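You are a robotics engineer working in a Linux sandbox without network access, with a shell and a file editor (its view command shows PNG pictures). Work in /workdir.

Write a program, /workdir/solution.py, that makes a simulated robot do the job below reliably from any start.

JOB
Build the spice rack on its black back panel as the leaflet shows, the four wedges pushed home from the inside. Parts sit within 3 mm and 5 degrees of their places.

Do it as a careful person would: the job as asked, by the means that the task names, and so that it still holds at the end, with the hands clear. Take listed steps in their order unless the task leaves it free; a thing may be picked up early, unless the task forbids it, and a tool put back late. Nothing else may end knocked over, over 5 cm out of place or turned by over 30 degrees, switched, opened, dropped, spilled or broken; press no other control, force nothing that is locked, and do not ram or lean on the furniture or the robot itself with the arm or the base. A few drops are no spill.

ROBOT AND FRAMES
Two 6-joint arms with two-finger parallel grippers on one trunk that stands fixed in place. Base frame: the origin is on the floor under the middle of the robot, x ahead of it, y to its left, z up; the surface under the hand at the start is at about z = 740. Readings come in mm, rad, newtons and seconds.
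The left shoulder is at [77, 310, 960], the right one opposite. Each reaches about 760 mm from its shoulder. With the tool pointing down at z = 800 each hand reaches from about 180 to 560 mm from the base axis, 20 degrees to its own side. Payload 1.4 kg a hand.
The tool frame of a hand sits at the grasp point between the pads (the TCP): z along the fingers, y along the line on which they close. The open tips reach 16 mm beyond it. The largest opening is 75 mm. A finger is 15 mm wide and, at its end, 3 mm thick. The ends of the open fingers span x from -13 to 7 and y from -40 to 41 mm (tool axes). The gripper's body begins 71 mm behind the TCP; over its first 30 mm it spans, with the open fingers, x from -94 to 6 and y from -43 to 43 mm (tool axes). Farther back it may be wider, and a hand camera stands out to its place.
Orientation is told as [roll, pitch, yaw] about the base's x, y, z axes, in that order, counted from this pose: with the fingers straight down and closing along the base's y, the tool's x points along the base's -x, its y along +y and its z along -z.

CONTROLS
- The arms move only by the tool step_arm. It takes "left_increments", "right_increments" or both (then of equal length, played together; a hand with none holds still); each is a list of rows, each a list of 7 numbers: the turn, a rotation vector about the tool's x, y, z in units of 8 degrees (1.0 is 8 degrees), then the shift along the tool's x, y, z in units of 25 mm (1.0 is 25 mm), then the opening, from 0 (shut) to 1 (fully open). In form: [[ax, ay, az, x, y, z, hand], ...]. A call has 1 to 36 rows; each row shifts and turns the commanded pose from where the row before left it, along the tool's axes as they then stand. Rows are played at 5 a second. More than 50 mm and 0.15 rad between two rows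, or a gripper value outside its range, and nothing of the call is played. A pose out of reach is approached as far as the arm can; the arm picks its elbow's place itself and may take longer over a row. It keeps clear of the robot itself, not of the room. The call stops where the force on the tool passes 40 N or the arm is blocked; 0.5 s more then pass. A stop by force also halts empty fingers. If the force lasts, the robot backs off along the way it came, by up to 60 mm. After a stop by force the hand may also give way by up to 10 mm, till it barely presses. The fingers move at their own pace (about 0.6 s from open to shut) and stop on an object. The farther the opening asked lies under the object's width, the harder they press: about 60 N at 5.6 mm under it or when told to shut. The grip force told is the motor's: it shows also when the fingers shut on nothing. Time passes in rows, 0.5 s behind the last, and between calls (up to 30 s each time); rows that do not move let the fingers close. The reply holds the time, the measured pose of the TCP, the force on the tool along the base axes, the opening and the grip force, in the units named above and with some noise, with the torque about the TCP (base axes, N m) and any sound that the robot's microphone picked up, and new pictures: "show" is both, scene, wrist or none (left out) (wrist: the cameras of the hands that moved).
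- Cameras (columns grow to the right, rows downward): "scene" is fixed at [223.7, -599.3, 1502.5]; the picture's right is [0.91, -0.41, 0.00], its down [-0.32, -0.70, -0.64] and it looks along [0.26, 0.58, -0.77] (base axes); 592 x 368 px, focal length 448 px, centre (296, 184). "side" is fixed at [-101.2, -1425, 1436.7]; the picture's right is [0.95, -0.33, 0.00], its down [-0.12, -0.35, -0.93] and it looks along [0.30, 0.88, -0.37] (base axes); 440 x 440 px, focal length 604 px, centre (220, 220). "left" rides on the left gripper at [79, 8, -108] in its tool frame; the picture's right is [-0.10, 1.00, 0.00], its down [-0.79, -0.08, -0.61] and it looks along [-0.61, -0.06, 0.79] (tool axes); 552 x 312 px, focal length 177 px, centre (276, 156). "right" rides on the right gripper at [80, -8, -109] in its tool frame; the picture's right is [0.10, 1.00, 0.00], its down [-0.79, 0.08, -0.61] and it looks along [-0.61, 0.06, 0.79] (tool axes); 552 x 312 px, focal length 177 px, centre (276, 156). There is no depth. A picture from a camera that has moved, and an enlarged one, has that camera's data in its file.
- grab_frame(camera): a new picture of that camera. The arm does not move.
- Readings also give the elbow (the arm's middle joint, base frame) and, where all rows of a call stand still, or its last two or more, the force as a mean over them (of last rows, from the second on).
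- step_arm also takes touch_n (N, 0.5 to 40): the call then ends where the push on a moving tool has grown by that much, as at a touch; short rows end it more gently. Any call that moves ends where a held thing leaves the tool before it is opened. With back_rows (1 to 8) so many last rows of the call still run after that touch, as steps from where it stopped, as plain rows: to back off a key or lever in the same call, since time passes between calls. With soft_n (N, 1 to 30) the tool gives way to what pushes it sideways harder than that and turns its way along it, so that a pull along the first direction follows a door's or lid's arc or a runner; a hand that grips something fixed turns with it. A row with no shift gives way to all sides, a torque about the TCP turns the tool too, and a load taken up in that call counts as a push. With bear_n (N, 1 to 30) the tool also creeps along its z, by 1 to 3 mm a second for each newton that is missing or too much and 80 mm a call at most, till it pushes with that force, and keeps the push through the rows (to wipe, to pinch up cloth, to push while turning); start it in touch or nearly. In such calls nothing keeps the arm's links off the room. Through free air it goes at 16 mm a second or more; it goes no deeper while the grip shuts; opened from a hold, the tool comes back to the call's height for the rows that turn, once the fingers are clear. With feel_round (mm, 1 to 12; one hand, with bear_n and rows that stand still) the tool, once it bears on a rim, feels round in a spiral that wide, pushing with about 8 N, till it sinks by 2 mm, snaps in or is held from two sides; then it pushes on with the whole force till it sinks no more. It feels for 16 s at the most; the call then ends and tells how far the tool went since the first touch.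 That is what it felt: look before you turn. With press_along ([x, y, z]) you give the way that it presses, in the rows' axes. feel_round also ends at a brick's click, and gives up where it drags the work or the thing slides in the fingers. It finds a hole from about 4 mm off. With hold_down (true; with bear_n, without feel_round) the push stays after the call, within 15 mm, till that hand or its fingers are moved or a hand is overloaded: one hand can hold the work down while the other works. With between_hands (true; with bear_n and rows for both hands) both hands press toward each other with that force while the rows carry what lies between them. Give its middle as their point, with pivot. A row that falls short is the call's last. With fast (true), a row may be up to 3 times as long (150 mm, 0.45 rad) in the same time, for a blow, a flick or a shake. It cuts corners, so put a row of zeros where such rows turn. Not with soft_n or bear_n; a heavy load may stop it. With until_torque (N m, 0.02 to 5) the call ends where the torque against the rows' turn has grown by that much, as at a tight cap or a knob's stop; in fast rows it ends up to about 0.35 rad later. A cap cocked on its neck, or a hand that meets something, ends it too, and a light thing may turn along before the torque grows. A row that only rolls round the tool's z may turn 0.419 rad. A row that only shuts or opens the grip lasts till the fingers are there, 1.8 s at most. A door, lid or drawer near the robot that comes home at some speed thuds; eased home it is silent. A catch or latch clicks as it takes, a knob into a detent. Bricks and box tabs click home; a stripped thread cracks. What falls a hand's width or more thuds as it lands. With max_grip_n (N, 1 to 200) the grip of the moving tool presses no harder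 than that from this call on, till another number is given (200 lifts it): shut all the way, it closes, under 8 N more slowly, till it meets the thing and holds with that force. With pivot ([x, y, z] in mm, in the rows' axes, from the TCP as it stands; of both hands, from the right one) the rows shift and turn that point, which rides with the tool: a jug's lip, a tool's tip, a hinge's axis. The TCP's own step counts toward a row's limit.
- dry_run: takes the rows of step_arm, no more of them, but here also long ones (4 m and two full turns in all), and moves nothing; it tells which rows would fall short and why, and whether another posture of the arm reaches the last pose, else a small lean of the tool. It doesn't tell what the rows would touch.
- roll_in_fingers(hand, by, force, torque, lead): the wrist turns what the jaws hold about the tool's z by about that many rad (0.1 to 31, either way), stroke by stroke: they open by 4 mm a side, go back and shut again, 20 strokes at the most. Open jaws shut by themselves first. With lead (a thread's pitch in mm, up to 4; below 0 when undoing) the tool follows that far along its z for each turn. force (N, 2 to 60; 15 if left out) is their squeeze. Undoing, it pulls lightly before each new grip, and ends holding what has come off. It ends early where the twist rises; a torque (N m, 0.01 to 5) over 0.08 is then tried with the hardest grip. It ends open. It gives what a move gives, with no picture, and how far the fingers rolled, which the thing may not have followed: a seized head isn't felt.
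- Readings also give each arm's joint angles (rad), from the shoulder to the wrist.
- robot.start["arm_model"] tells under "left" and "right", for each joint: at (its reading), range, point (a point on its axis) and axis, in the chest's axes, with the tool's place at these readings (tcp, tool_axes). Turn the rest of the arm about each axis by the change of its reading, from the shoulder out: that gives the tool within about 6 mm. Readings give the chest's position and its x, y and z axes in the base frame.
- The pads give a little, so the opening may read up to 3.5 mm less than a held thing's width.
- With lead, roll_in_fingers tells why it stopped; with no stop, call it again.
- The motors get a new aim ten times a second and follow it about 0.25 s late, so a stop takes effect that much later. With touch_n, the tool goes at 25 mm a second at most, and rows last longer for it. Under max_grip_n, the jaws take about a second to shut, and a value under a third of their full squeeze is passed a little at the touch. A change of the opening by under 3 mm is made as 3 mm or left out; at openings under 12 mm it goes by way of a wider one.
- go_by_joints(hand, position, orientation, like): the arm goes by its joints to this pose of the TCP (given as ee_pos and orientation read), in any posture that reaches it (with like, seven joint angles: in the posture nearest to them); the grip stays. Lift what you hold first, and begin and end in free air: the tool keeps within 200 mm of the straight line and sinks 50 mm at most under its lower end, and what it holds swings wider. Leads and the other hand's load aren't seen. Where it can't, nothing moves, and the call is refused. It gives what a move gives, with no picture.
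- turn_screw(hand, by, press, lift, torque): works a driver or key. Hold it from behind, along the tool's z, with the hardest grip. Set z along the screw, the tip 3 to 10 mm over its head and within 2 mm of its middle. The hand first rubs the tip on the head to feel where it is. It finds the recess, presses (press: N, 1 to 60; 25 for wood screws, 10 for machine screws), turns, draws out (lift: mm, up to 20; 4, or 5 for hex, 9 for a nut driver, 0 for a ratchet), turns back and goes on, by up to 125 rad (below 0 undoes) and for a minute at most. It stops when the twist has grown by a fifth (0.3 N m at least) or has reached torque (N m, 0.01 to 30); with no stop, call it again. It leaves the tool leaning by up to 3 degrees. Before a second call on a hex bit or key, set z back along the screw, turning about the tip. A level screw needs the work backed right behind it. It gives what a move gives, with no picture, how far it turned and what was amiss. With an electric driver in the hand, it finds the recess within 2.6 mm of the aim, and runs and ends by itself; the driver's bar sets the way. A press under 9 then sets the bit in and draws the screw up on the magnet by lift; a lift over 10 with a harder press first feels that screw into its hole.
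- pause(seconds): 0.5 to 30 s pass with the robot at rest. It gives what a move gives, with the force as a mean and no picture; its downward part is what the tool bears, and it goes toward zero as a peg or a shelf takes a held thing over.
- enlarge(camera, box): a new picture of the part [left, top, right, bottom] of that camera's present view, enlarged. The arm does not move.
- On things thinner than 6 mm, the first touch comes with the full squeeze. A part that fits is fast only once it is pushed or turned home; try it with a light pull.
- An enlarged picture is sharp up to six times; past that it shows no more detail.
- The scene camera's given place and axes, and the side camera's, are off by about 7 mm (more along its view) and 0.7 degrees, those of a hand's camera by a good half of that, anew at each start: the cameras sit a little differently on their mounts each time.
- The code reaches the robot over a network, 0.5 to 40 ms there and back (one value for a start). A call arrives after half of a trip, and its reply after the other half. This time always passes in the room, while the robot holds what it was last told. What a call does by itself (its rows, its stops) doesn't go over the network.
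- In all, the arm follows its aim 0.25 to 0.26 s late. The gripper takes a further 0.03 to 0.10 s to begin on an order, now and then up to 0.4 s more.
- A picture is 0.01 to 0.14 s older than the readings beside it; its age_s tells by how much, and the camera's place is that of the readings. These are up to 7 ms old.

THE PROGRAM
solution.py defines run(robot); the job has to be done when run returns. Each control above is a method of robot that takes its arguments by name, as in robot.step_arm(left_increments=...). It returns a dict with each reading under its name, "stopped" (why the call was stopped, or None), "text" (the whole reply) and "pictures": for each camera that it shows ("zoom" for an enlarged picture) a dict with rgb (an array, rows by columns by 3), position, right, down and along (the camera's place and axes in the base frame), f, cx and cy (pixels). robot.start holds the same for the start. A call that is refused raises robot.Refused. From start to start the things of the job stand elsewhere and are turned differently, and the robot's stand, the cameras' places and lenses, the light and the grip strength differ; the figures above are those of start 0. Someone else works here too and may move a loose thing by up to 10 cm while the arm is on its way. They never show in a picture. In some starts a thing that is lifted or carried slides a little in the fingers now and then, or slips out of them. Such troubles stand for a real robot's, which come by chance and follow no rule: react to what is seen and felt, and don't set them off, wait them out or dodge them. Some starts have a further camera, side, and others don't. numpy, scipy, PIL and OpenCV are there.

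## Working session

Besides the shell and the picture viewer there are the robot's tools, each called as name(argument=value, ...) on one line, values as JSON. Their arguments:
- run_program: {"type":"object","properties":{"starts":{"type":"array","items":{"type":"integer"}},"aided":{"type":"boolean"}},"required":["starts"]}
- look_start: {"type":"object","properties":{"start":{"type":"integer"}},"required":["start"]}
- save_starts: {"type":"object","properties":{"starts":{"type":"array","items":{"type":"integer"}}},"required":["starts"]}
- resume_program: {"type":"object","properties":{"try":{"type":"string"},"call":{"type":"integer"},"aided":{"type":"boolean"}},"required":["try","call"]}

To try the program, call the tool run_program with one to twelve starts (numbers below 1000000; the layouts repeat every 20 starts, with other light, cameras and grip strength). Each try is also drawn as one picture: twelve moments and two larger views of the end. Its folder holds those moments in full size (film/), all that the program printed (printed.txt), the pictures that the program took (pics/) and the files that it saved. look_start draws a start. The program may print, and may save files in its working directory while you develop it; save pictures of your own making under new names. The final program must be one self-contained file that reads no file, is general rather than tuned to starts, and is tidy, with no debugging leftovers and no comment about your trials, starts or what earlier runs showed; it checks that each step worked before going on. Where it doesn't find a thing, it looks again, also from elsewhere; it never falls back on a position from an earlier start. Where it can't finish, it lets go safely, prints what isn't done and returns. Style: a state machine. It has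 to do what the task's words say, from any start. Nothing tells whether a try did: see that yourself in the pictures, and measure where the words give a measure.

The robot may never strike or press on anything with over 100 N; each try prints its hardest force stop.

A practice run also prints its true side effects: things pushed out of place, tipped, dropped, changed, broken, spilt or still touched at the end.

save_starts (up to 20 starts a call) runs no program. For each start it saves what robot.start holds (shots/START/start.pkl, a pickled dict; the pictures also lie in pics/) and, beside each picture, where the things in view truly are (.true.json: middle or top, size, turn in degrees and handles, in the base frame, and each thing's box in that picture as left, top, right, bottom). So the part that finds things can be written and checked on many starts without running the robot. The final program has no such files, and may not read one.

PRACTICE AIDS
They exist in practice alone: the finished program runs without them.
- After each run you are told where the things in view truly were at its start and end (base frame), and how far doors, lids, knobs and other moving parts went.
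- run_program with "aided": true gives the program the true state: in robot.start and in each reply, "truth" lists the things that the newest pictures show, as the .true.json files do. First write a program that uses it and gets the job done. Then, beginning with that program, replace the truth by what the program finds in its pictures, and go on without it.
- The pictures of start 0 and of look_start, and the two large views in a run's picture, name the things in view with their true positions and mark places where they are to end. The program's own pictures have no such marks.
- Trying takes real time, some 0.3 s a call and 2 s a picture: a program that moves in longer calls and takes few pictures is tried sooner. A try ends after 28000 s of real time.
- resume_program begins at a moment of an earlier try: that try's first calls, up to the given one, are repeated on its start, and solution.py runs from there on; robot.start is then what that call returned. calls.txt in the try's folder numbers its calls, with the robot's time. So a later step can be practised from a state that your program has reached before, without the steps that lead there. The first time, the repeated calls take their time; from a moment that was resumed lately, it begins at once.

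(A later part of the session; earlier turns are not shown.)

```bash
cd /workdir; cat src/a_geom.py src/b_fit.py
```

```text
import collections
import contextlib
import itertools

import cv2
import numpy as np
from scipy.ndimage import gaussian_filter
from scipy.spatial import ConvexHull, cKDTree
from scipy.spatial.transform import Rotation

# ---------------------------------------------------------------- poses


def rot(axis, degrees):
    """Pose that turns about the x, y or z axis."""
    return pose(R=Rotation.from_euler(axis, degrees, degrees=True).as_matrix())


def shift(x=0.0, y=0.0, z=0.0):
    return pose([x, y, z])


def pose(p=(0.0, 0.0, 0.0), R=np.eye(3)):
    T = np.eye(4)
    T[:3, :3], T[:3, 3] = R, p
    return T


def squared(R):
    """The rotation nearest to a rounded one."""
    return Rotation.from_matrix(R).as_matrix()


def inv(T):
    return pose(-T[:3, :3].T @ T[:3, 3], T[:3, :3].T)


def apply(T, points):
    return np.asarray(points, float) @ T[:3, :3].T + T[:3, 3]


def turn_of(R):
    return cv2.Rodrigues(np.ascontiguousarray(R[:3, :3]))[0].ravel()


def from_turn(v):
    return cv2.Rodrigues(np.asarray(v, float))[0]


def from_vector(v):
    """Pose from a shift and a rotation vector."""
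    return pose(v[:3], from_turn(v[3:]))


def to_vector(T):
    return np.r_[T[:3, 3], Rotation.from_matrix(T[:3, :3]).as_rotvec()]


def adjoint(T):
    """Carries a small shift and turn from the frame at pose T into the frame that T is given in."""
    R = T[:3, :3]
    return np.block([[R, np.cross(np.eye(3), T[:3, 3]) @ R], [np.zeros((3, 3)), R]])


def yaw_of(T):
    return np.degrees(np.arctan2(T[1, 0], T[0, 0]))


def wrap(degrees):
    return (degrees + 180.0) % 360.0 - 180.0


def spread(mm, degrees):
    """Covariance of a pose from standard deviations along and about its own axes."""
    return np.diag(np.r_[np.broadcast_to(mm, 3), np.radians(np.broadcast_to(degrees, 3))] ** 2 + 1e-12)


def levelled(T, z):
    """The pose stood upright at a height."""
    return shift(T[0, 3], T[1, 3], z) @ rot("z", yaw_of(T))


def flattened(T):
    """The pose turned by the least angle that makes one of its axes vertical."""
    k = np.abs(T[2, :3]).argmax()
    up = T[:3, k] * np.sign(T[2, k])
    return pose(T[:3, 3], from_turn(np.cross(up, [0, 0, 1]) / np.sinc(np.arccos(min(up[2], 1)) / np.pi)) @ T[:3, :3])


class Setback(Exception):
    """A step did not work; the job has to look at how things stand now."""


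class OutOfReach(Setback):
    """An arm fell short of a pose that it was sent to."""


DOWN = rot("y", 180)

# ---------------------------------------------------------------- the kit

BENCH_Z = 740.0
BENCH, PLY, NAVY, BIRCH, WHITE, OAK, WALNUT, UNKNOWN = range(8)


def box(u0, u1, v0, v1):
    return [(u0, v0), (u1, v0), (u1, v1), (u0, v1)]


def rounded(half_u, half_v, r):
    points = []
    for k, (su, sv) in enumerate([(1, 1), (-1, 1), (-1, -1), (1, -1)]):
        for a in np.radians(90 * k + np.linspace(0, 90, 4)):
            points.append((su * (half_u - r) + r * np.cos(a), sv * (half_v - r) + r * np.sin(a)))
    return points


def notch(u, width, mouth, floor, bevel, way):
    """Outline of a slot with a bevelled mouth, for an outline that runs along u in the given way."""
    half, inward = way * width / 2, np.sign(floor - mouth) * bevel
    return [(u - half - way * bevel, mouth), (u - half, mouth + inward), (u - half, floor),
            (u + half, floor), (u + half, mouth + inward), (u + half + way * bevel, mouth)]


def tongue(u, width, root, tip, bevel, way):
    """Outline of a tab or tenon with a bevelled tip."""
    half, back = way * width / 2, np.sign(root - tip) * bevel
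    return [(u - half, root), (u - half, tip + back), (u - half + way * bevel, tip),
            (u + half - way * bevel, tip), (u + half, tip + back), (u + half, root)]


class Board:
    """A flat cut-out. Its frame sits in the middle of its bounding box, x along its length;
    an upright board has its thickness along y, a lying one along z."""

    def __init__(self, outline, holes, thickness, upright, face, rim=PLY):
        loops = [np.array(outline, float)] + [np.array(h, float)[::-1] for h in holes]
        low, high = loops[0].min(0), loops[0].max(0)
        self.loops = [loop - (low + high) / 2 for loop in loops]
        self.half = np.r_[(high - low) / 2, thickness / 2]
        self.plane = rot("x", 90) if upright else np.eye(4)
        self.size = np.abs(self.plane[:3, :3] @ self.half) * 2
        self.face, self.rim = face, rim
        self.start = np.vstack(self.loops)
        self.run = np.vstack([np.roll(loop, -1, 0) - loop for loop in self.loops])
        self.edges = self._edges()
        runs = self.edges[:, 1] - self.edges[:, 0]
        self.crosswise = np.abs(runs[:, 0]) < 0.7 * np.linalg.norm(runs, axis=1)
        self.skin = self._skin(max(self.size) / 30 + 1.5)

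    def _edges(self):
        """Rows of (start, end, outward direction) for every convex edge."""
        edges, w = [], self.half[2]
        for loop in self.loops:
            for before, a, b in zip(np.roll(loop, 1, 0), loop, np.roll(loop, -1, 0)):
                t0, t1 = (a - before) / np.hypot(*(a - before)), (b - a) / np.hypot(*(b - a))
                for side in (-1, 1):
                    edges.append([[*a, side * w], [*b, side * w], [t1[1], -t1[0], side]])
                if t0[0] * t1[1] - t0[1] * t1[0] > 0.3:
                    edges.append([[*a, -w], [*a, w], [t0[1] + t1[1], -t0[0] - t1[0], 0]])
        return np.array(edges) @ self.plane[:3, :3].T

    def _skin(self, pitch):
        """Points all over the surface."""
        on_rim = [a + run * s for a, run in zip(self.start, self.run)
                  for s in np.linspace(0, 1, int(2 * np.hypot(*run) / pitch) + 1, endpoint=False)]
        grid = np.stack(np.meshgrid(*[np.arange(-h + pitch / 2, h, pitch) for h in self.half[:2]]), -1).reshape(-1, 2)
        flat = np.vstack([on_rim, grid[self.contains(grid)]])
        return apply(self.plane, np.vstack([np.c_[flat, np.full(len(flat), w)] for w in (-self.half[2], self.half[2])]))

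    def patches(self):
        """Evenly spread points on the faces and the rim, the outward direction at each, and 1 for those on the rim."""
        pitch, w = max(self.size) / 45 + 2, self.half[2]

        def middles(half):
            return np.linspace(-half, half, 2 * round(2 * half / pitch) + 1)[1::2]

        grid = np.array(list(itertools.product(*map(middles, self.half[:2]))))
        rows = [[*uv, way * w, 0, 0, way] for uv in grid[self.contains(grid)] for way in (-1, 1)]
        for a, run, length in zip(self.start, self.run, np.hypot(*self.run.T)):
            rows += [[*a + run * (0.5 + s / length), depth, run[1] / length, -run[0] / length, 0]
                     for s in middles(length / 2) for depth in middles(w)]
        rows = np.array(rows)
        return apply(self.plane, rows[:, :3]), apply(self.plane, rows[:, 3:]), (rows[:, 5] == 0).astype(int)

    def foot(self, T):
        """The height of the lowest point at a pose."""
        return apply(T, self.skin)[:, 2].min()

    def set_on(self, floor, T):
        return shift(z=floor - self.foot(T)) @ T

    def corners(self):
        return np.array([[a, b, c] for a in (-1, 1) for b in (-1, 1) for c in (-1, 1)]) * self.size / 2

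    def contains(self, uv):
        rise = uv[:, 1:2] - self.start[:, 1]
        along = rise / np.where(self.run[:, 1] == 0, 1e-12, self.run[:, 1])
        crossed = (along >= 0) & (along < 1) & (self.start[:, 0] + along * self.run[:, 0] > uv[:, 0:1])
        return crossed.sum(1) % 2 == 1

    def cast(self, T, origin, rays):
        """Where rays from one origin first meet the board at pose T: ray parameter and material."""
        back = inv(T @ self.plane)
        o, d = apply(back, origin), rays @ back[:3, :3].T + 1e-12
        t0, t1 = (-self.half - o) / d, (self.half - o) / d
        near = np.flatnonzero(np.maximum(np.minimum(t0, t1).max(1), 0) <= np.maximum(t0, t1).min(1))
        hit, material = np.full(len(rays), np.inf), np.full(len(rays), self.rim)
        if len(near):
            d, cap = d[near], np.minimum(t0, t1)[near, 2]
            cap = np.where((cap > 0) & self.contains(o[:2] + cap[:, None] * d[:, :2]), cap, np.inf)
            gap = self.start - o[:2]
            det = d[:, :1] * self.run[:, 1] - d[:, 1:2] * self.run[:, 0] + 1e-12
            t = (gap[:, 0] * self.run[:, 1] - gap[:, 1] * self.run[:, 0]) / det
            s = (gap[:, 0] * d[:, 1:2] - gap[:, 1] * d[:, :1]) / det
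            on_wall = (t > 0) & (s >= 0) & (s <= 1) & (np.abs(o[2] + t * d[:, 2:]) <= self.half[2])
            wall = np.where(on_wall, t, np.inf).min(1)
            hit[near] = np.minimum(cap, wall)
            material[near] = np.where(cap <= wall, self.face, self.rim)
        return hit, material


SIDE_X, SHELF_Y, RAIL_Y = 100.0, (-75.0, 15.0), (-32.0, 58.0)
TABS = ((-40.0, 40.0), (57.0, 24.0))

BACK = Board(rounded(130, 100, 8),
             [box(x - 6.3, x + 6.3, y - w / 2 - 0.3, y + w / 2 + 0.3) for x in (-SIDE_X, SIDE_X) for y, w in TABS],
             12, False, NAVY)
SIDE = Board([(-95, 11.5)] + tongue(*TABS[0], 11.5, 0, 1, 1) + tongue(*TABS[1], 11.5, 0, 1, 1)
             + [(95, 11.5), (95, 59.5), (91.5, 68), (83, 71.5)]
             + tongue(RAIL_Y[1], 22, 71.5, 98, 3, -1) + notch(SHELF_Y[1], 9.6, 71.5, 41.3, 1.5, -1)
             + tongue(RAIL_Y[0], 22, 71.5, 98, 3, -1) + notch(SHELF_Y[0], 9.6, 71.5, 41.3, 1.5, -1) + [(-95, 71.5)],
             [box(y - 4.8, y + 4.8, 80.2, 88.8) for y in RAIL_Y], 12, True, BIRCH)
SHELF = Board([(-122, 0)] + notch(-SIDE_X, 12.6, 0, 30.2, 1.5, 1) + notch(SIDE_X, 12.6, 0, 30.2, 1.5, 1)
              + [(122, 0), (122, 56), (118, 60)] + notch(0, 9.6, 60, 29.8, 1.5, -1) + [(-118, 60), (-122, 56)],
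              [], 9, True, WHITE)
DIVIDER = Board([(-61, 0)] + notch(-45, 9.6, 0, 30.2, 1.5, 1) + notch(45, 9.6, 0, 30.2, 1.5, 1)
                + [(61, 0), (61, 56), (57, 60), (-57, 60), (-61, 56)], [], 9, True, NAVY)
RAIL = Board(rounded(127, 17, 6), [box(x - 6.3, x + 6.3, -11.3, 11.3) for x in (-SIDE_X, SIDE_X)], 9, False, OAK)
WEDGE = Board([(-23, 0), (22, 0), (23, 1), (23, 5.5), (6.5, 8), (-7, 8), (-7, 19), (-10, 22), (-20, 22), (-23, 19)],
              [], 9, True, WALNUT)
CLEAT = Board(box(-36, 36, 0, 22), [], 8, True, OAK, OAK)
PLATE = Board(box(-74, 74, -22, 22), [], 6, False, OAK, OAK)
LEAFLET = Board(box(-210, 210, 0, 297), [], 20, True, WHITE, WHITE)
FIXTURES = (CLEAT, PLATE, LEAFLET)
NAMES = {BACK: "back panel", SIDE: "side panel", SHELF: "shelf", DIVIDER: "divider", RAIL: "rail", WEDGE: "wedge"}


# ---------------------------------------------------------------- fitting boards to pictures

# Log brightness and log red-to-blue ratio of each material, and how much light and shade vary them.
LOOK = np.array([[4.6, -0.5], [5.0, 0.25], [3.7, -0.45], [5.0, 0.3], [5.1, 0.0], [4.5, 0.85], [3.9, 0.8], [4.5, 0.0]])
LOOK_SPREAD = np.array([[0.3, 0.12], [0.45, 0.15], [0.45, 0.2], [0.35, 0.12], [0.35, 0.1], [0.3, 0.25],
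                        [0.35, 0.3], [1.0, 0.5]])


class Node:
    """A frame that hangs on another one, or on the robot's base."""

    def __init__(self, local, parent=None, board=None):
        self.local, self.parent, self.board = local, parent, board

    @property
    def world(self):
        return self.local if self.parent is None else self.parent.world @ self.local

    def chain(self):
        return [self] + ([] if self.parent is None else self.parent.chain())

    def attach(self, parent):
        self.local = self.world if parent is None else inv(parent.world) @ self.world
        self.parent = parent

    def move(self, step):
        self.local = self.local @ from_vector(step)


class Numbers:
    """Six unknown numbers that are not a pose."""

    def __init__(self, value=(0.0,) * 6):
        self.value = np.array(value, float)

    def move(self, step):
        self.value = self.value + step


class Belief:
    """Joint covariance of everything that is uncertain. What is not listed here counts as exact."""

    def __init__(self):
        self.nodes, self.cov = [], np.zeros((0, 0))

    def _rows(self, nodes):
        return np.array([6 * self.nodes.index(n) + k for n in nodes for k in range(6)], int)

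    def of(self, *nodes):
        return self.cov[np.ix_(self._rows(nodes), self._rows(nodes))]

    def forget(self, node):
        if node in self.nodes:
            rows = self._rows([node])
            self.cov = np.delete(np.delete(self.cov, rows, 0), rows, 1)
            self.nodes.remove(node)

    def put(self, node, cov, sources=()):
        """Makes the node's error a fresh noise plus the errors of the sources times their gains."""
        gain = np.zeros((6, len(self.cov)))
        for source, matrix in sources:
            gain[:, self._rows([source])] += matrix
        cross = gain @ self.cov
        self.cov = np.block([[self.cov, cross.T], [cross, cross @ gain.T + cov]])
        self.nodes.append(node)
        if self.nodes.count(node) > 1:
            self.forget(node)

    def widen(self, node, cov):
        self.put(node, cov, [(node, np.eye(6))] if node in self.nodes else [])

    def become(self, other):
        self.nodes, self.cov = list(other.nodes), other.cov.copy()
        return self

    def absorb(self, fit):
        """Takes over a fit's result, and lets everything that is correlated with its nodes follow."""
        before = self.of(*fit.nodes)
        gain = np.linalg.solve(before, self.cov[self._rows(fit.nodes)]).T
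        for node, step in zip(self.nodes, (gain @ fit.drift()).reshape(-1, 6)):
            if node not in fit.nodes:
                node.move(step)
        self.cov = self.cov - gain @ (before - fit.cov) @ gain.T
        self.cov = (self.cov + self.cov.T) / 2


class View:
    """A picture and the node of the camera that took it (x right, y down, z along the view)."""

    def __init__(self, picture, camera):
        self.camera = camera
        self.f, self.centre = picture["f"], np.array([picture["cx"], picture["cy"]]) - 0.5
        self.rgb = np.asarray(picture["rgb"])
        self.size = np.array(self.rgb.shape[1::-1])
        self.smooth = cv2.GaussianBlur(self.rgb.astype(np.float32), (0, 0), 0.7)
        self.hidden = np.zeros(self.rgb.shape[:2], np.uint8)

    def hide(self, solids, border):
        """Marks what lies behind convex solids, given by their corners, as not to be looked at."""
        for corners in solids:
            corners = corners[apply(inv(self.camera.world), corners)[:, 2] > 5]
            if len(corners) < 3:
                continue
            hull = cv2.convexHull(np.clip(self.project(corners), -20000, 20000).astype(np.int32))
            cv2.fillConvexPoly(self.hidden, hull, 1)
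            cv2.polylines(self.hidden, [hull], True, 1, int(2 * border) + 1)

    def box_round(self, points, most=4.0):
        """A box of the picture that holds the points, for enlarging by at most that factor."""
        pixels = np.clip(self.project(points), 0, self.size)
        half = np.clip(((np.ptp(pixels, axis=0) + 10) / self.size).max(), 1 / most, 1) * self.size / 2
        centre = np.clip((pixels.min(0) + pixels.max(0)) / 2, half, self.size - half)
        return np.r_[centre - half, centre + half].round().astype(int).tolist()

    def project(self, points):
        p = apply(inv(self.camera.world), points)
        return self.centre + self.f * p[..., :2] / np.maximum(p[..., 2:], 1e-3)

    def rays(self, pixels):
        flat = (pixels - self.centre) / self.f
        return np.c_[flat, np.ones(len(flat))] @ self.camera.world[:3, :3].T

    def shows(self, pixels, margin=3):
        inside = ((pixels > margin) & (pixels < self.size - 1 - margin)).all(-1)
        at = np.clip(np.rint(pixels), 0, self.size - 1).astype(int)
        return inside & (self.hidden[at[..., 1], at[..., 0]] == 0)

    def colours_at(self, points):
        pixels = self.project(points)
        return self.smooth[tuple(np.rint(pixels[self.shows(pixels), ::-1]).astype(int).T)]

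    def sample(self, pixels):
        pixels = pixels.astype(np.float32)
        return cv2.remap(self.smooth, pixels[..., 0], pixels[..., 1], cv2.INTER_LINEAR,
                         borderMode=cv2.BORDER_REPLICATE)


def colour(rgb):
    """Log brightness and log red-to-blue ratio."""
    return np.stack([np.log(rgb.mean(-1) + 15), np.log((rgb[..., 0] + 15) / (rgb[..., 2] + 15))], -1)


def cast(things, origin, rays):
    """First thing or bench that each ray meets: ray parameter and material."""
    down = rays[:, 2] < -1e-6
    hit = np.where(down, (BENCH_Z - origin[2]) / np.where(down, rays[:, 2], -1), np.inf)
    material = np.where(down, BENCH, UNKNOWN)
    for thing in things:
        t, m = thing.board.cast(thing.world, origin, rays)
        material, hit = np.where(t < hit, m, material), np.minimum(t, hit)
    return hit, material


def edge_points(view, thing, things, spacing):
    """Points on the thing's visible edges: place, pixel, normal in the picture, materials at both sides, edge."""
    camera = view.camera.world
    to_camera = inv(camera) @ thing.world
    edges = thing.board.edges
    a, b = apply(to_camera, edges[:, 0]), apply(to_camera, edges[:, 1])
    index = np.flatnonzero(np.maximum(a[:, 2], b[:, 2]) > 25)
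    a, b = a[index], b[index]
    for p, q in ((a, b), (b, a)):
        cut = p[:, 2] < 20
        p[cut] += (q[cut] - p[cut]) * ((20 - p[cut, 2]) / (q[cut, 2] - p[cut, 2]))[:, None]
    run = view.f * (b[:, :2] / b[:, 2:] - a[:, :2] / a[:, 2:])
    length = np.hypot(*run.T) + 1e-9
    count = np.where(length > 3.5, np.clip(np.rint(length / spacing), 1, 400), 0).astype(int)
    which = np.repeat(np.arange(len(a)), count)
    s = ((np.arange(len(which)) - np.repeat(np.cumsum(count) - count, count) + 0.5) / count[which])[:, None]
    wa, wb = (1 - s) / a[which, 2:], s / b[which, 2:]
    points = apply(camera, (a[which] * wa + b[which] * wb) / (wa + wb))
    pixels = view.project(points)
    keep = view.shows(pixels)
    which, points, pixels = which[keep], points[keep], pixels[keep]
    sight = points + 0.05 * edges[index[which], 2] @ thing.world[:3, :3].T - camera[:3, 3]
    keep = (1 - cast(things, camera[:3, 3], sight)[0]) * np.linalg.norm(sight, axis=1) < 0.8
    which, points, pixels = which[keep], points[keep], pixels[keep]
    normals = run[which] @ np.array([[0, 1], [-1, 0]]) / length[which, None]
    beside = view.rays(np.vstack([pixels - 1.5 * normals, pixels + 1.5 * normals]))
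    materials = cast(things, camera[:3, 3], beside)[1].reshape(2, -1).T
    return points, pixels, normals, materials, index[which]


def edge_candidates(view, pixels, normals, materials, reach, most=5):
    """The best colour steps along each normal: their offsets in pixels, their weights, and how sharp they are."""
    span = int(np.ceil(reach.max())) + 4
    offsets = np.arange(-span, span + 1.0)
    line = pixels[:, None] + offsets[:, None] * normals[:, None]
    across = normals[:, None, ::-1] * [1, -1]
    rgb = sum(view.sample(line + k * across) for k in (-1.5, 0, 1.5)) / 3
    slope = np.zeros(rgb.shape[:2])
    slope[:, 1:-1] = np.linalg.norm(rgb[:, 2:] - rgb[:, :-2], axis=2)
    left, mid, right = slope[:, 2:-4], slope[:, 3:-3], slope[:, 4:-2]
    tone = colour(rgb)
    step = (tone[:, 5:-1] + tone[:, 6:] - tone[:, :-6] - tone[:, 1:-5]) / 2
    expected = LOOK[materials[:, 1]] - LOOK[materials[:, 0]]
    variance = (LOOK_SPREAD[materials] ** 2).sum(1) + (0.3 * expected) ** 2
    agreement = np.exp(-0.5 * ((step - 0.85 * expected[:, None]) ** 2 / variance[:, None]).sum(2))
    contrast = mid / (rgb[:, 3:-3].mean(2) + 40)
    sharp = contrast ** 2 / (contrast ** 2 + 0.16 ** 2) * view.shows(line[:, 3:-3], 2)
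    sharp *= (mid > left) & (mid >= right) & (np.abs(offsets[3:-3]) <= reach[:, None] + 1)
    weight = sharp * (0.03 + agreement)
    place = np.where(sharp > 0, offsets[3:-3] + 0.5 * (left - right) / np.minimum(left - 2 * mid + right, -1e-6), 0.0)
    best = np.argsort(-weight, axis=1)[:, :most]
    return [np.take_along_axis(column, best, 1) for column in (place, weight, sharp)]


class Fit:
    """Moves cameras and things within their covariances until the boards' edges lie on the pictures' edges."""

    OUTLIER = 0.04
    NOISE = 0.55

    def __init__(self, belief, targets, things, views):
        self.targets, self.things = list(targets), list(dict.fromkeys(list(targets) + list(things)))
        chains = [n for end in self.targets + [v.camera for v in views] for n in end.chain()]
        self.nodes = [n for n in dict.fromkeys(chains) if n in belief.nodes]
        self.prior = self.result = [n.local.copy() for n in self.nodes]
        self.cov = belief.of(*self.nodes)
        self.information = np.linalg.inv(self.cov)
        self.found, self.count, self.score = {}, {}, 0.0

    def drift(self):
        return np.concatenate([to_vector(inv(T) @ n.local) for T, n in zip(self.prior, self.nodes)])

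    def outline(self, view, thing, spacing):
        return edge_points(view, thing, self.things, spacing)

    def _jacobian(self, view, thing, points, normals):
        camera = view.camera.world
        p = apply(inv(camera), points)
        pull = np.c_[normals, -(normals * p[:, :2]).sum(1) / p[:, 2]] * (view.f / p[:, 2:]) @ camera[:3, :3].T
        J = np.zeros((len(points), 6 * len(self.nodes)))
        for k, node in enumerate(self.nodes):
            sign = (node in thing.chain()) - (node in view.camera.chain())
            if sign:
                T = node.world
                J[:, 6 * k:6 * k + 3] = sign * pull @ T[:3, :3]
                J[:, 6 * k + 3:6 * k + 6] = sign * np.cross(points - T[:3, 3], pull) @ T[:3, :3]
        return J

    def _measure(self, views, spacing, reach):
        rows = []
        for view in views:
            for number, thing in enumerate(self.targets):
                points, pixels, normals, materials, edge = self.outline(view, thing, spacing)
                if len(points):
                    J = self._jacobian(view, thing, points, normals)
                    doubt = np.sqrt(((J @ self.cov) * J).sum(1))
                    steps = edge_candidates(view, pixels, normals, materials, np.clip(3 * doubt, 3, reach))
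                    share = 1 / np.sqrt(1 + np.bincount(edge)[edge] * spacing / 60)
                    plain = (np.abs(np.diff(LOOK[materials], axis=1)) > 0.45).any((1, 2))
                    crosswise = thing.board.crosswise[edge] if thing.board else np.zeros_like(plain)
                    rows.append((J, *steps, share, np.where(plain, number, -1), crosswise))
        return [np.concatenate(column) for column in zip(*rows)]

    def _match(self, moved, offsets, weights, blur):
        """For each hypothesis and point: the likelihood of the edge there and the offset that it suggests."""
        near = weights * np.exp(-0.5 * ((offsets - moved[..., None]) / blur) ** 2)
        total = near.sum(-1)
        return total, (near * offsets).sum(-1) / (total + 1e-12)

    def step(self, views, spacing=6.0, reach=30.0, tries=1):
        """One round of measuring and moving; several tries start from draws of the present uncertainty."""
        rows = self._measure(views, spacing, reach)
        self.found, self.count = dict.fromkeys(self.targets, 0.0), dict.fromkeys(self.targets, 0)
        if not rows:
            return self
        J, offsets, weights, sharp, share, owner, crosswise = rows
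        drift = self.drift()
        moves = np.random.default_rng(0).standard_normal((tries, len(drift))) @ np.linalg.cholesky(self.cov).T
        moves[0] = 0
        widest = np.clip(np.median(np.sqrt(((J @ self.cov) * J).sum(1))) / (1.5 if tries > 1 else 1), 1.0, reach / 4)
        for stage, blur in enumerate(np.r_[np.geomspace(widest, self.NOISE, 9), [self.NOISE] * 3]):
            total, aim = self._match(moves @ J.T, offsets, weights, blur)
            scores = np.log1p(total / self.OUTLIER) @ share
            scores -= 0.5 * (((moves + drift) @ self.information) * (moves + drift)).sum(1)
            kept = np.argsort(-scores)[:max(min(tries, 4), int(tries * 0.6 ** stage))]
            weight = total[kept] / (total[kept] + self.OUTLIER * 3) * share / blur ** 2
            hessian = (J.T * weight[:, None]) @ J + self.information
            gradient = (weight * aim[kept]) @ J - self.information @ drift
            moves = np.linalg.solve(hessian, gradient[..., None])[..., 0]
        for node, step in zip(self.nodes, moves[0].reshape(-1, 6)):
            node.move(step)
        self.cov, self.score = np.linalg.inv(hessian[0]), scores.max()
        on_edge = self._match(J @ moves[0], offsets, weights + 0.12 * sharp, 0.9)[0] > 0.12
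        for number, thing in enumerate(self.targets):
            self._judge(thing, on_edge[owner == number], crosswise[owner == number])
        return self

    def _judge(self, thing, on_edge, crosswise):
        """Notes the share of a thing's plain edges that were found. Only its crosswise ones tell a shift along it."""
        self.count[thing], self.found[thing] = len(on_edge), on_edge.sum() / max(len(on_edge), 1)
        if crosswise.sum() >= 12:
            self.found[thing] = min(self.found[thing], on_edge[crosswise].mean() + 0.1)

    def loosen(self, factor):
        """Widens the uncertainty again, but not beyond what it was before the fit."""
        self.cov = np.linalg.inv(self.information + (np.linalg.inv(self.cov) - self.information) / factor ** 2)
        return self

    def undo(self):
        self.result = [node.local for node in self.nodes]
        for node, T in zip(self.nodes, self.prior):
            node.local = T.copy()
        return self

    def redo(self):
        for node, T in zip(self.nodes, self.result):
            node.local = T
        return self
```

```bash
cd /workdir; cat src/f_survey.py
```

```text
# ---------------------------------------------------------------- finding things

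def ramp(x, low, high):
    return np.clip((x - low) / (high - low), 0, 1)


def tones(rgb):
    """Log brightness, redness and greenness."""
    red, green, blue = np.moveaxis(np.log(rgb + 15), -1, 0)
    return np.concatenate([colour(rgb), (green - (red + blue) / 2)[..., None]], -1)


def relative_tones(shots, views):
    """For each view, the tones of its pixels less those of the bench, as that camera sees it."""
    middle = np.mgrid[240:640:8, -400:400:8, BENCH_Z:BENCH_Z + 1].reshape(3, -1).T
    for shot, view in zip(shots, views):
        rgb = np.vstack([v.colours_at(middle) for s, v in zip(shots, views) if s.hand is shot.hand])
        blue = rgb[:, 2] - rgb[:, 0]
        yield tones(view.smooth) - np.median(tones(rgb[blue > np.median(blue)]), axis=0)


def cues(light, red, green):
    """From 0 to 1, how much a colour is of each kind; its tones are given relative to the bench's."""
    warm, dark = ramp(red, 0.15, 0.4), ramp(light, -0.4, -0.7) * ramp(red, 0.5, 0.3)
    coloured = ramp(np.abs(green), 0.1, 0.2)
    return {"warm": warm, "dark": dark, "pale": warm * ramp(light, 0, 0.4) * ramp(red, 1.1, 0.85),
            "bench": ramp(np.abs(red), 0.3, 0.15) * ramp(light, -0.9, -0.6) * (1 - coloured),
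            "thing": np.max([ramp(red, 0.35, 0.5), ramp(light, -0.7, -1.0), ramp(light, 0.5, 0.8), coloured], axis=0)}


class Sweep:
    """What several shots agree on, at any height over the bench. What the screens hide is left out."""

    PITCH = BenchMap.PITCH / 2
    CELLS = np.indices(2 * np.array(BenchMap.SHAPE)).transpose(1, 2, 0) * PITCH + BenchMap.CORNER

    def __init__(self, shots, screens=()):
        self.views = [shot.fixed_view() for shot in shots]
        self.cues = [cues(*np.moveaxis(relative, 2, 0)) for relative in relative_tones(shots, self.views)]
        for view in self.views:
            view.hide([apply(t.world, t.board.corners()) for t in screens], 1.5)

    def points(self, height):
        return np.dstack([self.CELLS, np.full(self.CELLS.shape[:2], BENCH_Z + height)])

    def level(self, cue, height):
        """For each cell at this height, from 0 to 1, how surely every view that sees it shows the cue there."""
        sums, origin = np.array([0.3, 0.4]), [*BenchMap.CORNER, BENCH_Z + height, 1]
        for view, shown in zip(self.views, self.cues):
            camera = view.camera.world
            lens = np.array([[view.f, 0, view.centre[0]], [0, view.f, view.centre[1]], [0, 0, 1]])
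            warp = lens @ inv(camera)[:3] @ np.c_[[0, self.PITCH, 0, 0], [self.PITCH, 0, 0, 0], origin]
            votes = (np.dstack([1 - shown[cue], np.ones_like(shown[cue])]) * (1 - view.hidden[..., None])).astype(np.float32)
            votes = cv2.warpPerspective(votes, warp, self.CELLS.shape[1::-1], flags=cv2.INTER_LINEAR | cv2.WARP_INVERSE_MAP)
            squares = ((self.CELLS[:, :1, 0] - camera[0, 3]) ** 2 + (self.CELLS[:1, :, 1] - camera[1, 3]) ** 2
                       + (origin[2] - camera[2, 3]) ** 2) / 450 ** 2
            sums = sums + votes / (1 + squares * squares * squares)[..., None]
        return np.exp(-2.5 * sums[..., 0] / sums[..., 1]).astype(np.float32)

    def section(self, board, T, height):
        """A template of the board's cross-section at a height, set against a ring round it."""
        half = int(max(board.size) / 2 / self.PITCH) + 14
        offsets = (np.indices((2 * half + 1,) * 2).reshape(2, -1).T - half) * self.PITCH
        local = apply(inv(T @ board.plane), np.c_[offsets, np.full(len(offsets), BENCH_Z + height)])
        inside = (np.abs(local) <= board.half).all(1)
        inside[inside] = board.contains(local[inside, :2])
        away = cv2.distanceTransform((~inside).reshape(2 * half + 1, -1).astype(np.uint8), cv2.DIST_L2, 3) * self.PITCH
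        inside, ring = away == 0, (away > 2.5) & (away < 8 + min(board.size[:2]) / 15)
        return (inside / inside.sum() - ring / ring.sum()).astype(np.float32)

    def bare(self):
        """The largest patch of bench that nothing stands on."""
        bare = cv2.morphologyEx((self.level("bench", 0) > 0.45).astype(np.uint8), cv2.MORPH_OPEN, np.ones((5, 5), np.uint8))
        patches = cv2.connectedComponents(bare, connectivity=4)[1]
        return patches == 1 + np.bincount(patches.ravel(), minlength=2)[1:].argmax()

    def behind_front_edge(self):
        return self.CELLS[..., 0] > self.CELLS[(self.bare().sum(1) > 60).argmax(), 0, 0] + 12

    def candidates(self, board, sign, most):
        """The poses where the board shows its sign best, the best first."""
        levels = np.array([self.level(sign.cue, height) for height in sign.heights]) * self.behind_front_edge()
        best, best_yaw = np.full(levels[0].shape, -1.0), np.zeros(levels[0].shape)
        for yaw in sign.yaws:
            score = np.mean([cv2.filter2D(level, -1, self.section(board, rot("z", yaw) @ sign.rest, height))
                             for level, height in zip(levels, sign.heights)], axis=0)
            best, best_yaw = np.maximum(best, score), np.where(score > best, yaw, best_yaw)
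        for _ in range(most):
            cell = np.unravel_index(best.argmax(), best.shape)
            if best[cell] < 0.12:
                break
            yield shift(*self.CELLS[cell]) @ rot("z", best_yaw[cell]) @ sign.rest
            offsets = (self.CELLS - self.CELLS[cell]) @ rot("z", best_yaw[cell])[:2, :2]
            best[(np.abs(offsets) < board.size[:2] * [0.8, 0.5] + 10).all(2)] = -1


class Evidence:
    """How much each pixel of some shots speaks for a board's face or rim, and against the things known to be there.
    It finds a board that has fallen, in whatever attitude."""

    BINS, LOW, STEP = 48, np.array([-2.6, -0.8, -0.4]), np.array([0.08, 0.07, 0.02])
    RARE = 2e-5
    WALNUT_TONES = np.array([-0.8, 1.35, 0.1])
    WALNUT_COVARIANCE = np.array([[0.16, 0.028, 0.012], [0.028, 0.1225, 0.031], [0.012, 0.031, 0.01]])

    def __init__(self, shots, things, board):
        self.board, self.patches, self.views = board, board.patches(), [shot.fixed_view() for shot in shots]
        self.depths, materials = map(np.array, zip(*[self._expect(view, things) for view in self.views]))
        bins = np.array([((relative - self.LOW) / self.STEP).clip(0, self.BINS - 1).astype(int) @ self.BINS ** np.arange(2, -1, -1)
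                         for relative in relative_tones(shots, self.views)])
        near = (self.depths > 0) & (self.depths < 350)
        shares, self.maps = self._colour_shares(bins[near], materials[near]), []
        for shown, expected in zip(bins, materials):
            usual = np.max([cv2.dilate(np.uint8(expected == m), None) * share[shown] for m, share in enumerate(shares)], axis=0)
            self.maps.append(np.log((shares[[board.face, board.rim]][:, shown] + self.RARE) / (usual + self.RARE)).clip(-2, 3))

    @staticmethod
    def _expect(view, things):
        """The depth and the material that each pixel should show; no depth where it is not to be looked at."""
        pixels = np.indices(view.hidden.shape)[::-1, ::2, ::2]
        depth, material = (a.reshape(pixels.shape[1:]).repeat(2, 0).repeat(2, 1)[:view.size[1], :view.size[0]]
                           for a in cast(things, view.camera.world[:3, 3], view.rays(pixels.reshape(2, -1).T + 0.5)))
        return np.pad(np.where(view.hidden, 0, depth)[1:-1, 1:-1], 1), material

    def _colour_shares(self, bins, materials):
        """For each material, the share of its pixels in each bin of colours."""
        shape = (self.BINS,) * 3
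        counts = [gaussian_filter(np.bincount(bins[materials == m], minlength=self.BINS ** 3).reshape(shape) * 1.0, 1).ravel()
                  for m in range(len(LOOK))]
        away = (np.indices(shape).reshape(3, -1).T + 0.5) * self.STEP + self.LOW - self.WALNUT_TONES
        counts[WALNUT] = np.exp(-0.5 * (away @ np.linalg.inv(self.WALNUT_COVARIANCE) * away).sum(1))
        return np.array([count / max(count.sum(), 1) for count in counts])

    def _pixels(self, k, points):
        """Where the points are in a view, and whether nothing is in front of them."""
        view = self.views[k]
        p = apply(inv(view.camera.world), points)
        pixels = (view.centre + 0.5 + view.f * p[..., :2] / np.maximum(p[..., 2:], 1)).clip(0, view.size - 1).astype(int)
        at = pixels[..., 1], pixels[..., 0]
        return at, (p[..., 2] < self.depths[k][at] + 3) & (p[..., 2] > 30)

    def _inside(self, points):
        """How much the views agree that each point is inside the board."""
        total, weights = 0, 0.5
        for k, view in enumerate(self.views):
            at, free = self._pixels(k, points)
            weight = free / (1 + (np.linalg.norm(points - view.camera.world[:3, 3], axis=1) / 400) ** 6)
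            total, weights = total + weight * self.maps[k].max(0)[at], weights + weight
        return total / weights

    def _score(self, R, p, every, chosen):
        """The evidence that the chosen views give for each of some poses, from every so many patches."""
        points, normals, on_rim = (column[::every] for column in self.patches)
        placed, total = points @ R.swapaxes(1, 2) + p[:, None], 0
        for k in chosen:
            sight = self.views[k].camera.world[:3, 3] - p
            facing = ((sight[:, None] @ R)[:, 0] @ normals.T).clip(0) * 250 / (sight ** 2).sum(1, keepdims=True)
            at, free = self._pixels(k, placed)
            total = total + (self.maps[k][(on_rim, *at)] * free * facing).mean(1)
        return total

    def _climb(self, seeds, rng, count=2000):
        """Draws poses that hold one of the seeds, and improves the best by random steps. Returns a few, the best first."""
        size = self.board.size
        chosen = sorted((k for k in range(len(self.views)) if self._pixels(k, seeds)[1].any()),
                        key=lambda k: np.linalg.norm(self.views[k].camera.world[:3, 3] - seeds[0]))[:8]
        R = Rotation.from_euler("xyz", rng.normal(0, [25 / size[1], (35 / size[0]) ** 0.7, 9], (count, 3))).as_matrix()
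        p = rng.choice(seeds, count) - 0.7 * (R @ rng.choice(self.patches[0], count)[..., None])[..., 0]
        score, scale = self._score(R, p, 5, chosen), np.r_[np.sqrt(size / 40), 2 / np.maximum(np.roll(size, 1), np.roll(size, 2))]
        for step, kept, every in zip(np.geomspace(7, 0.7, 12), np.geomspace(120, 8, 12).astype(int), np.repeat([5, 3, 1], 4)):
            best, shape = np.argsort(-score)[:kept], (kept, 400 // kept + 4, 6)
            moves = rng.normal(0, step * scale, shape) * (rng.random(shape) < 0.6)
            moves[:, 0] = 0
            p = p[best, None] + moves[..., :3] @ R[best].swapaxes(1, 2)
            R = R[best, None] @ Rotation.from_rotvec(moves[..., 3:].reshape(-1, 3)).as_matrix().reshape(kept, -1, 3, 3)
            score = self._score(R.reshape(-1, 3, 3), p.reshape(-1, 3), every, chosen).reshape(kept, -1)
            R, p, score = (column[np.arange(kept), score.argmax(1)] for column in (R, p, score))
        return [pose(p[k], R[k]) for k in np.argsort(-score)]

    def candidates(self, cells, most):
        """For each of the likeliest places over some cells of the bench, a few poses that differ."""
        points = np.vstack([np.c_[cells, np.full(len(cells), BENCH_Z + height)] for height in range(3, 105, 5)])
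        rng, length = np.random.default_rng(0), self.board.size[0]
        for _ in range(most):
            worth = self._inside(points)
            points, worth = points[worth > 0.3], worth[worth > 0.3]
            if len(points) < 3:
                break
            likely = points[np.argsort(-worth)[:1500]]
            masses = [(worth[near] ** 2).sum() for near in cKDTree(points).query_ball_point(likely, length / 12 + 6)]
            distances = np.linalg.norm(points - likely[np.argmax(masses)], axis=1)
            near = distances < length / 3
            poses = self._climb(points[near & (worth >= np.median(worth[near]))], rng)
            yield [T for k, T in enumerate(poses) if all(gap(T, S)[1] > 25 for S in poses[:k])][:3]
            for view, depths in zip(self.views, self.depths):
                view.hide([apply(poses[0], self.board.corners())], 1.5)
                depths[view.hidden > 0] = 0
            points = points[distances > 12]


def resting(board, foot=0.0):
    return shift(z=BENCH_Z + foot + board.size[2] / 2)


Sign = collections.namedtuple("Sign", "rest cue heights yaws")

# How each thing rests, the cue that shows it, the heights over the bench where it does, and the headings to try.
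SIGNS = {
    BACK: Sign(resting(BACK), "dark", [11.5], range(0, 180, 4)),
    RAIL: Sign(resting(RAIL), "warm", [8], range(0, 180, 3)),
    SHELF: Sign(resting(SHELF, 6), "pale", [65.5], range(0, 180, 3)),
    SIDE: Sign(resting(SIDE, 6), "pale", [77, 103.5], range(0, 360, 3)),
    DIVIDER: Sign(resting(DIVIDER, 6), "pale", [65.5], range(0, 180, 4)),
    LEAFLET: Sign(shift(z=BENCH_Z + 1) @ rot("x", -27) @ shift(0, 10, 148.5), "warm", [6, 30], range(-130, -49)),
    WEDGE: Sign(resting(WEDGE), "warm", [5], range(0, 180, 10)),
}
KIT = {BACK: 1, SIDE: 2, SHELF: 2, DIVIDER: 1, RAIL: 2, WEDGE: 4}
HOLDERS = 5

# The dust extractor that hangs over the bench, above the cameras' sight: boxes, from the middle of the fixed holders.
EXTRACTOR = np.array([[(186, 340, 290), (240, 418, 304)], [(230, 296, 282), (385, 461, 312)], [(253, 330, 207), (363, 428, 800)]])


def overlap(board, T, thing):
    """Whether a board at this pose would pass through the thing."""
    local = apply(inv(thing.world @ thing.board.plane) @ T, board.skin)
    local = local[(np.abs(local) < thing.board.half + [0, 0, 1]).all(1)]
    return thing.board.contains(local[:, :2]).sum() > len(board.skin) / 10


Trial = collections.namedtuple("Trial", "score agreement pose")


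class Survey:
    """Looks over the bench with both hands' cameras, finds the parts, and learns how the arms' readings err."""

    # Where the tool goes, for the left hand: x, y, z, heading and tilt.
    STATIONS = ((340, 70, 960, -20, -5), (400, 230, 950, -75, 0), (470, 330, 930, -25, 15),
                (330, 300, 950, 20, -5), (440, 70, 940, 45, 10), (270, 110, 950, 60, -15))

    FAIR = {SIDE: 0.3, SHELF: 0.3, DIVIDER: 0.3, RAIL: 0.55, WEDGE: 0.55}

    def __init__(self, work, shots):
        self.work, self.belief, self.shots = work, work.belief, shots
        for part in work.all(*KIT):
            self.belief.forget(part)
        self.before = Belief().become(self.belief)

    @classmethod
    def go_round(cls, work, turn):
        """Takes the shots; each turn from slightly other places."""
        shots, aside = [], shift(0, 35 * np.sin(2.4 * turn)) @ rot("z", 15 * np.sin(1.7 * turn))
        for hand in work.hands:
            work.make_way_for(hand)
            hand.opening = hand.FULL_OPENING
            for x, y, z, heading, tilt in cls.STATIONS:
                poses = [shift(x, y * hand.side, z) @ aside @ rot("z", heading * hand.side) @ rot("y", -tilt - more) @ DOWN
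                         for more in range(0, 20, 3)]
                with contextlib.suppress(OutOfReach):
                    work.travel(hand, poses[(hand.postures(poses)[1] > 0.1).argmax()])
                    shots.append(hand.shoot())
        return cls(work, shots)

    def calibrate(self, mm, degrees):
        """Fits the arms' errors and the parts' places to all shots, beginning with the doubts from before them."""
        self.belief.become(self.before)
        parts = self.work.all(*KIT)
        for part in parts:
            if part.parent is None:
                self.belief.put(part, play_at_rest(part.world, mm, degrees))
        for shot in self.shots:
            self.work.study([shot], parts)
        for hand in self.work.hands:
            hand.update_pose()

    def trial(self, board, T, cov, *but):
        """Fits the board from a pose to the shots that show it best.
        The agreement is not a number where too little of the board is in view."""
        thing, belief, others = Node(T, None, board), Belief(), self.work.standing(*but)
        belief.put(thing, cov)
        views = [shot.fixed_view() for shot in self.shots]
        views = sorted(views, key=lambda v: -len(edge_points(v, thing, others + [thing], 4)[0]))[:6]
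        fit = Fit(belief, [thing], others, views)
        fit.step(views, 5, 12, 40).loosen(6).step(views, 4, 5)
        return Trial(fit.score, fit.found[thing] if fit.count[thing] >= 15 else np.nan, thing.local)

    def confirm(self, board, poses, cov, *but):
        """The agreement and the pose of the best fit from any of the poses."""
        return max((self.trial(board, T, cov, *but) for T in poses), key=lambda trial: trial.score)[1:]

    def is_there(self, part):
        """Whether the part, or one that is mounted on it, shows where it is thought to be."""
        return any(self.confirm(t.board, [t.world], spread(1.5, 1), t)[0] > 0.4 for t in self.work.things if part in t.chain())

    def forget_strays(self):
        """Drops the loose parts that no longer show where they were."""
        for part in self.work.all(*KIT):
            if part.parent is None and part is not self.work.back:
                if self.confirm(part.board, [part.world], play_at_rest(part.world, 3, 3), part)[0] < self.FAIR[part.board] - 0.1:
                    self.work.remove(part)

    def find_back(self):
        work = self.work
        for T in Sweep(self.shots).candidates(BACK, SIGNS[BACK], 1):
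            work.back = back = work.back or work.add(BACK, T)
            back.local = min(T, T @ rot("z", 180), key=lambda S: gap(S, back.local)[1])
            self.calibrate(12, 4)
            if not any(t.parent is back for t in work.things):
                back.local = self.confirm(BACK, [back.local, back.local @ rot("z", 180)], on_bench(2, 1), back)[1]

    def search(self, board):
        """Adds the parts of this kind that are not known yet. The upright boards stand in holders at first;
        later they may also stand on the bench or on the back panel."""
        work, upright = self.work, board in (SIDE, SHELF, DIVIDER)
        if len(work.all(board)) == KIT[board]:
            return
        screens = [t for t in work.things if t.board is not BACK] if board is WEDGE else []
        for T in Sweep(self.shots, screens).candidates(board, SIGNS[board], KIT[board] + 5):
            if len(work.all(board)) < KIT[board] and not any(overlap(board, T, thing) for thing in work.things):
                in_holder = upright and len(work.all(PLATE)) < HOLDERS
                poses = [shift(z=z) @ T @ rot("z", turn) for turn in ((0, 180) if board in (SIDE, WEDGE) else (0,))
                         for z in ((0, -6, 6) if upright and not in_holder else (0,))]
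                agreement, T = self.confirm(board, poses, on_bench(4, 1 + 300 / board.size[0]))
                if agreement > self.FAIR[board]:
                    part = work.add(board, T, on_bench(3, 3))
                    if in_holder and all(np.linalg.norm((T - plate.world)[:2, 3]) > 25 for plate in work.all(PLATE)):
                        work.add_holder(part)

    def trial_of_fallen(self, board, T):
        """Fits the board freely, and also lying flat, which is far likelier."""
        slack = 1 + 150 / board.size[0]
        free = self.trial(board, T, spread(2, [4, slack, slack]))
        T = self.work.at_rest(board, free.pose)
        flat = self.trial(board, T, play_at_rest(T, 2.5, slack))
        return max(flat, free._replace(score=0.85 * free.score - 5), key=lambda trial: trial.score)

    def search_fallen(self, board):
        """Adds the rails or wedges that are not known, however they lie, on the stretch of bench that was found bare."""
        work, bench = self.work, self.work.bench
        cells = bench.cells[cv2.morphologyEx(np.uint8(bench.bare), cv2.MORPH_CLOSE, np.ones((15, 15), np.uint8)) > 0]
        while len(cells) and len(work.all(board)) < KIT[board]:
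            trials = [self.trial_of_fallen(board, T) for poses in Evidence(self.shots, work.things, board).candidates(cells, 5) for T in poses]
            trials = [trial for trial in trials if trial.agreement > 0.65 and not any(overlap(board, trial.pose, t) for t in work.things)]
            if not trials:
                break
            T = max(trials, key=lambda trial: trial.score).pose
            T = T @ rot("x", 180) if board is RAIL and T[2, 2] < 0 else T
            work.add(board, T, play_at_rest(T, 3, 3))

    def map_bench(self):
        """Notes where the bench is bare, and piles up points where other people's things stand."""
        bench, things = self.work.bench, self.work.things
        sweep, own = Sweep(self.shots, things), bench.under_any(things, 16)
        bench.bare |= sweep.bare()[::2, ::2] | bench.under_any(things, 8)
        solid, clutter = ~own & sweep.behind_front_edge()[::2, ::2], []
        for height in range(5, 200, 12):
            solid &= (sweep.level("thing", height) > 0.45)[::2, ::2]
            rim = solid & (cv2.erode(solid.astype(np.uint8), np.ones((3, 3), np.uint8)) == 0)
            clutter.append(sweep.points(height)[::2, ::2][rim])
        self.work.clutter = np.vstack(clutter)
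        holders = [plate.world[:3, 3] for plate in self.work.all(PLATE)]
        for hand in self.work.hands if len(holders) == HOLDERS else ():
            hand.overhead = EXTRACTOR + np.mean(holders, axis=0)

    def run(self):
        """Looks for the parts that are not known. Returns the kinds that are still missing."""
        work = self.work
        if work.back is None or not self.is_there(work.back):
            self.find_back()
        else:
            self.calibrate(3, 1.5)
        if work.back is None or not self.is_there(work.back):
            return [BACK]
        self.forget_strays()
        self.search_fallen(RAIL)
        for board in (RAIL, SHELF, SIDE, DIVIDER):
            self.search(board)
        self.calibrate(5, 2)
        if not work.all(LEAFLET):
            for T in Sweep(self.shots, work.things).candidates(LEAFLET, SIGNS[LEAFLET], 1):
                work.add(LEAFLET, T)
        self.search_fallen(WEDGE)
        self.search(WEDGE)
        self.map_bench()
        return [board for board, number in KIT.items() if len(work.all(board)) < number]
```

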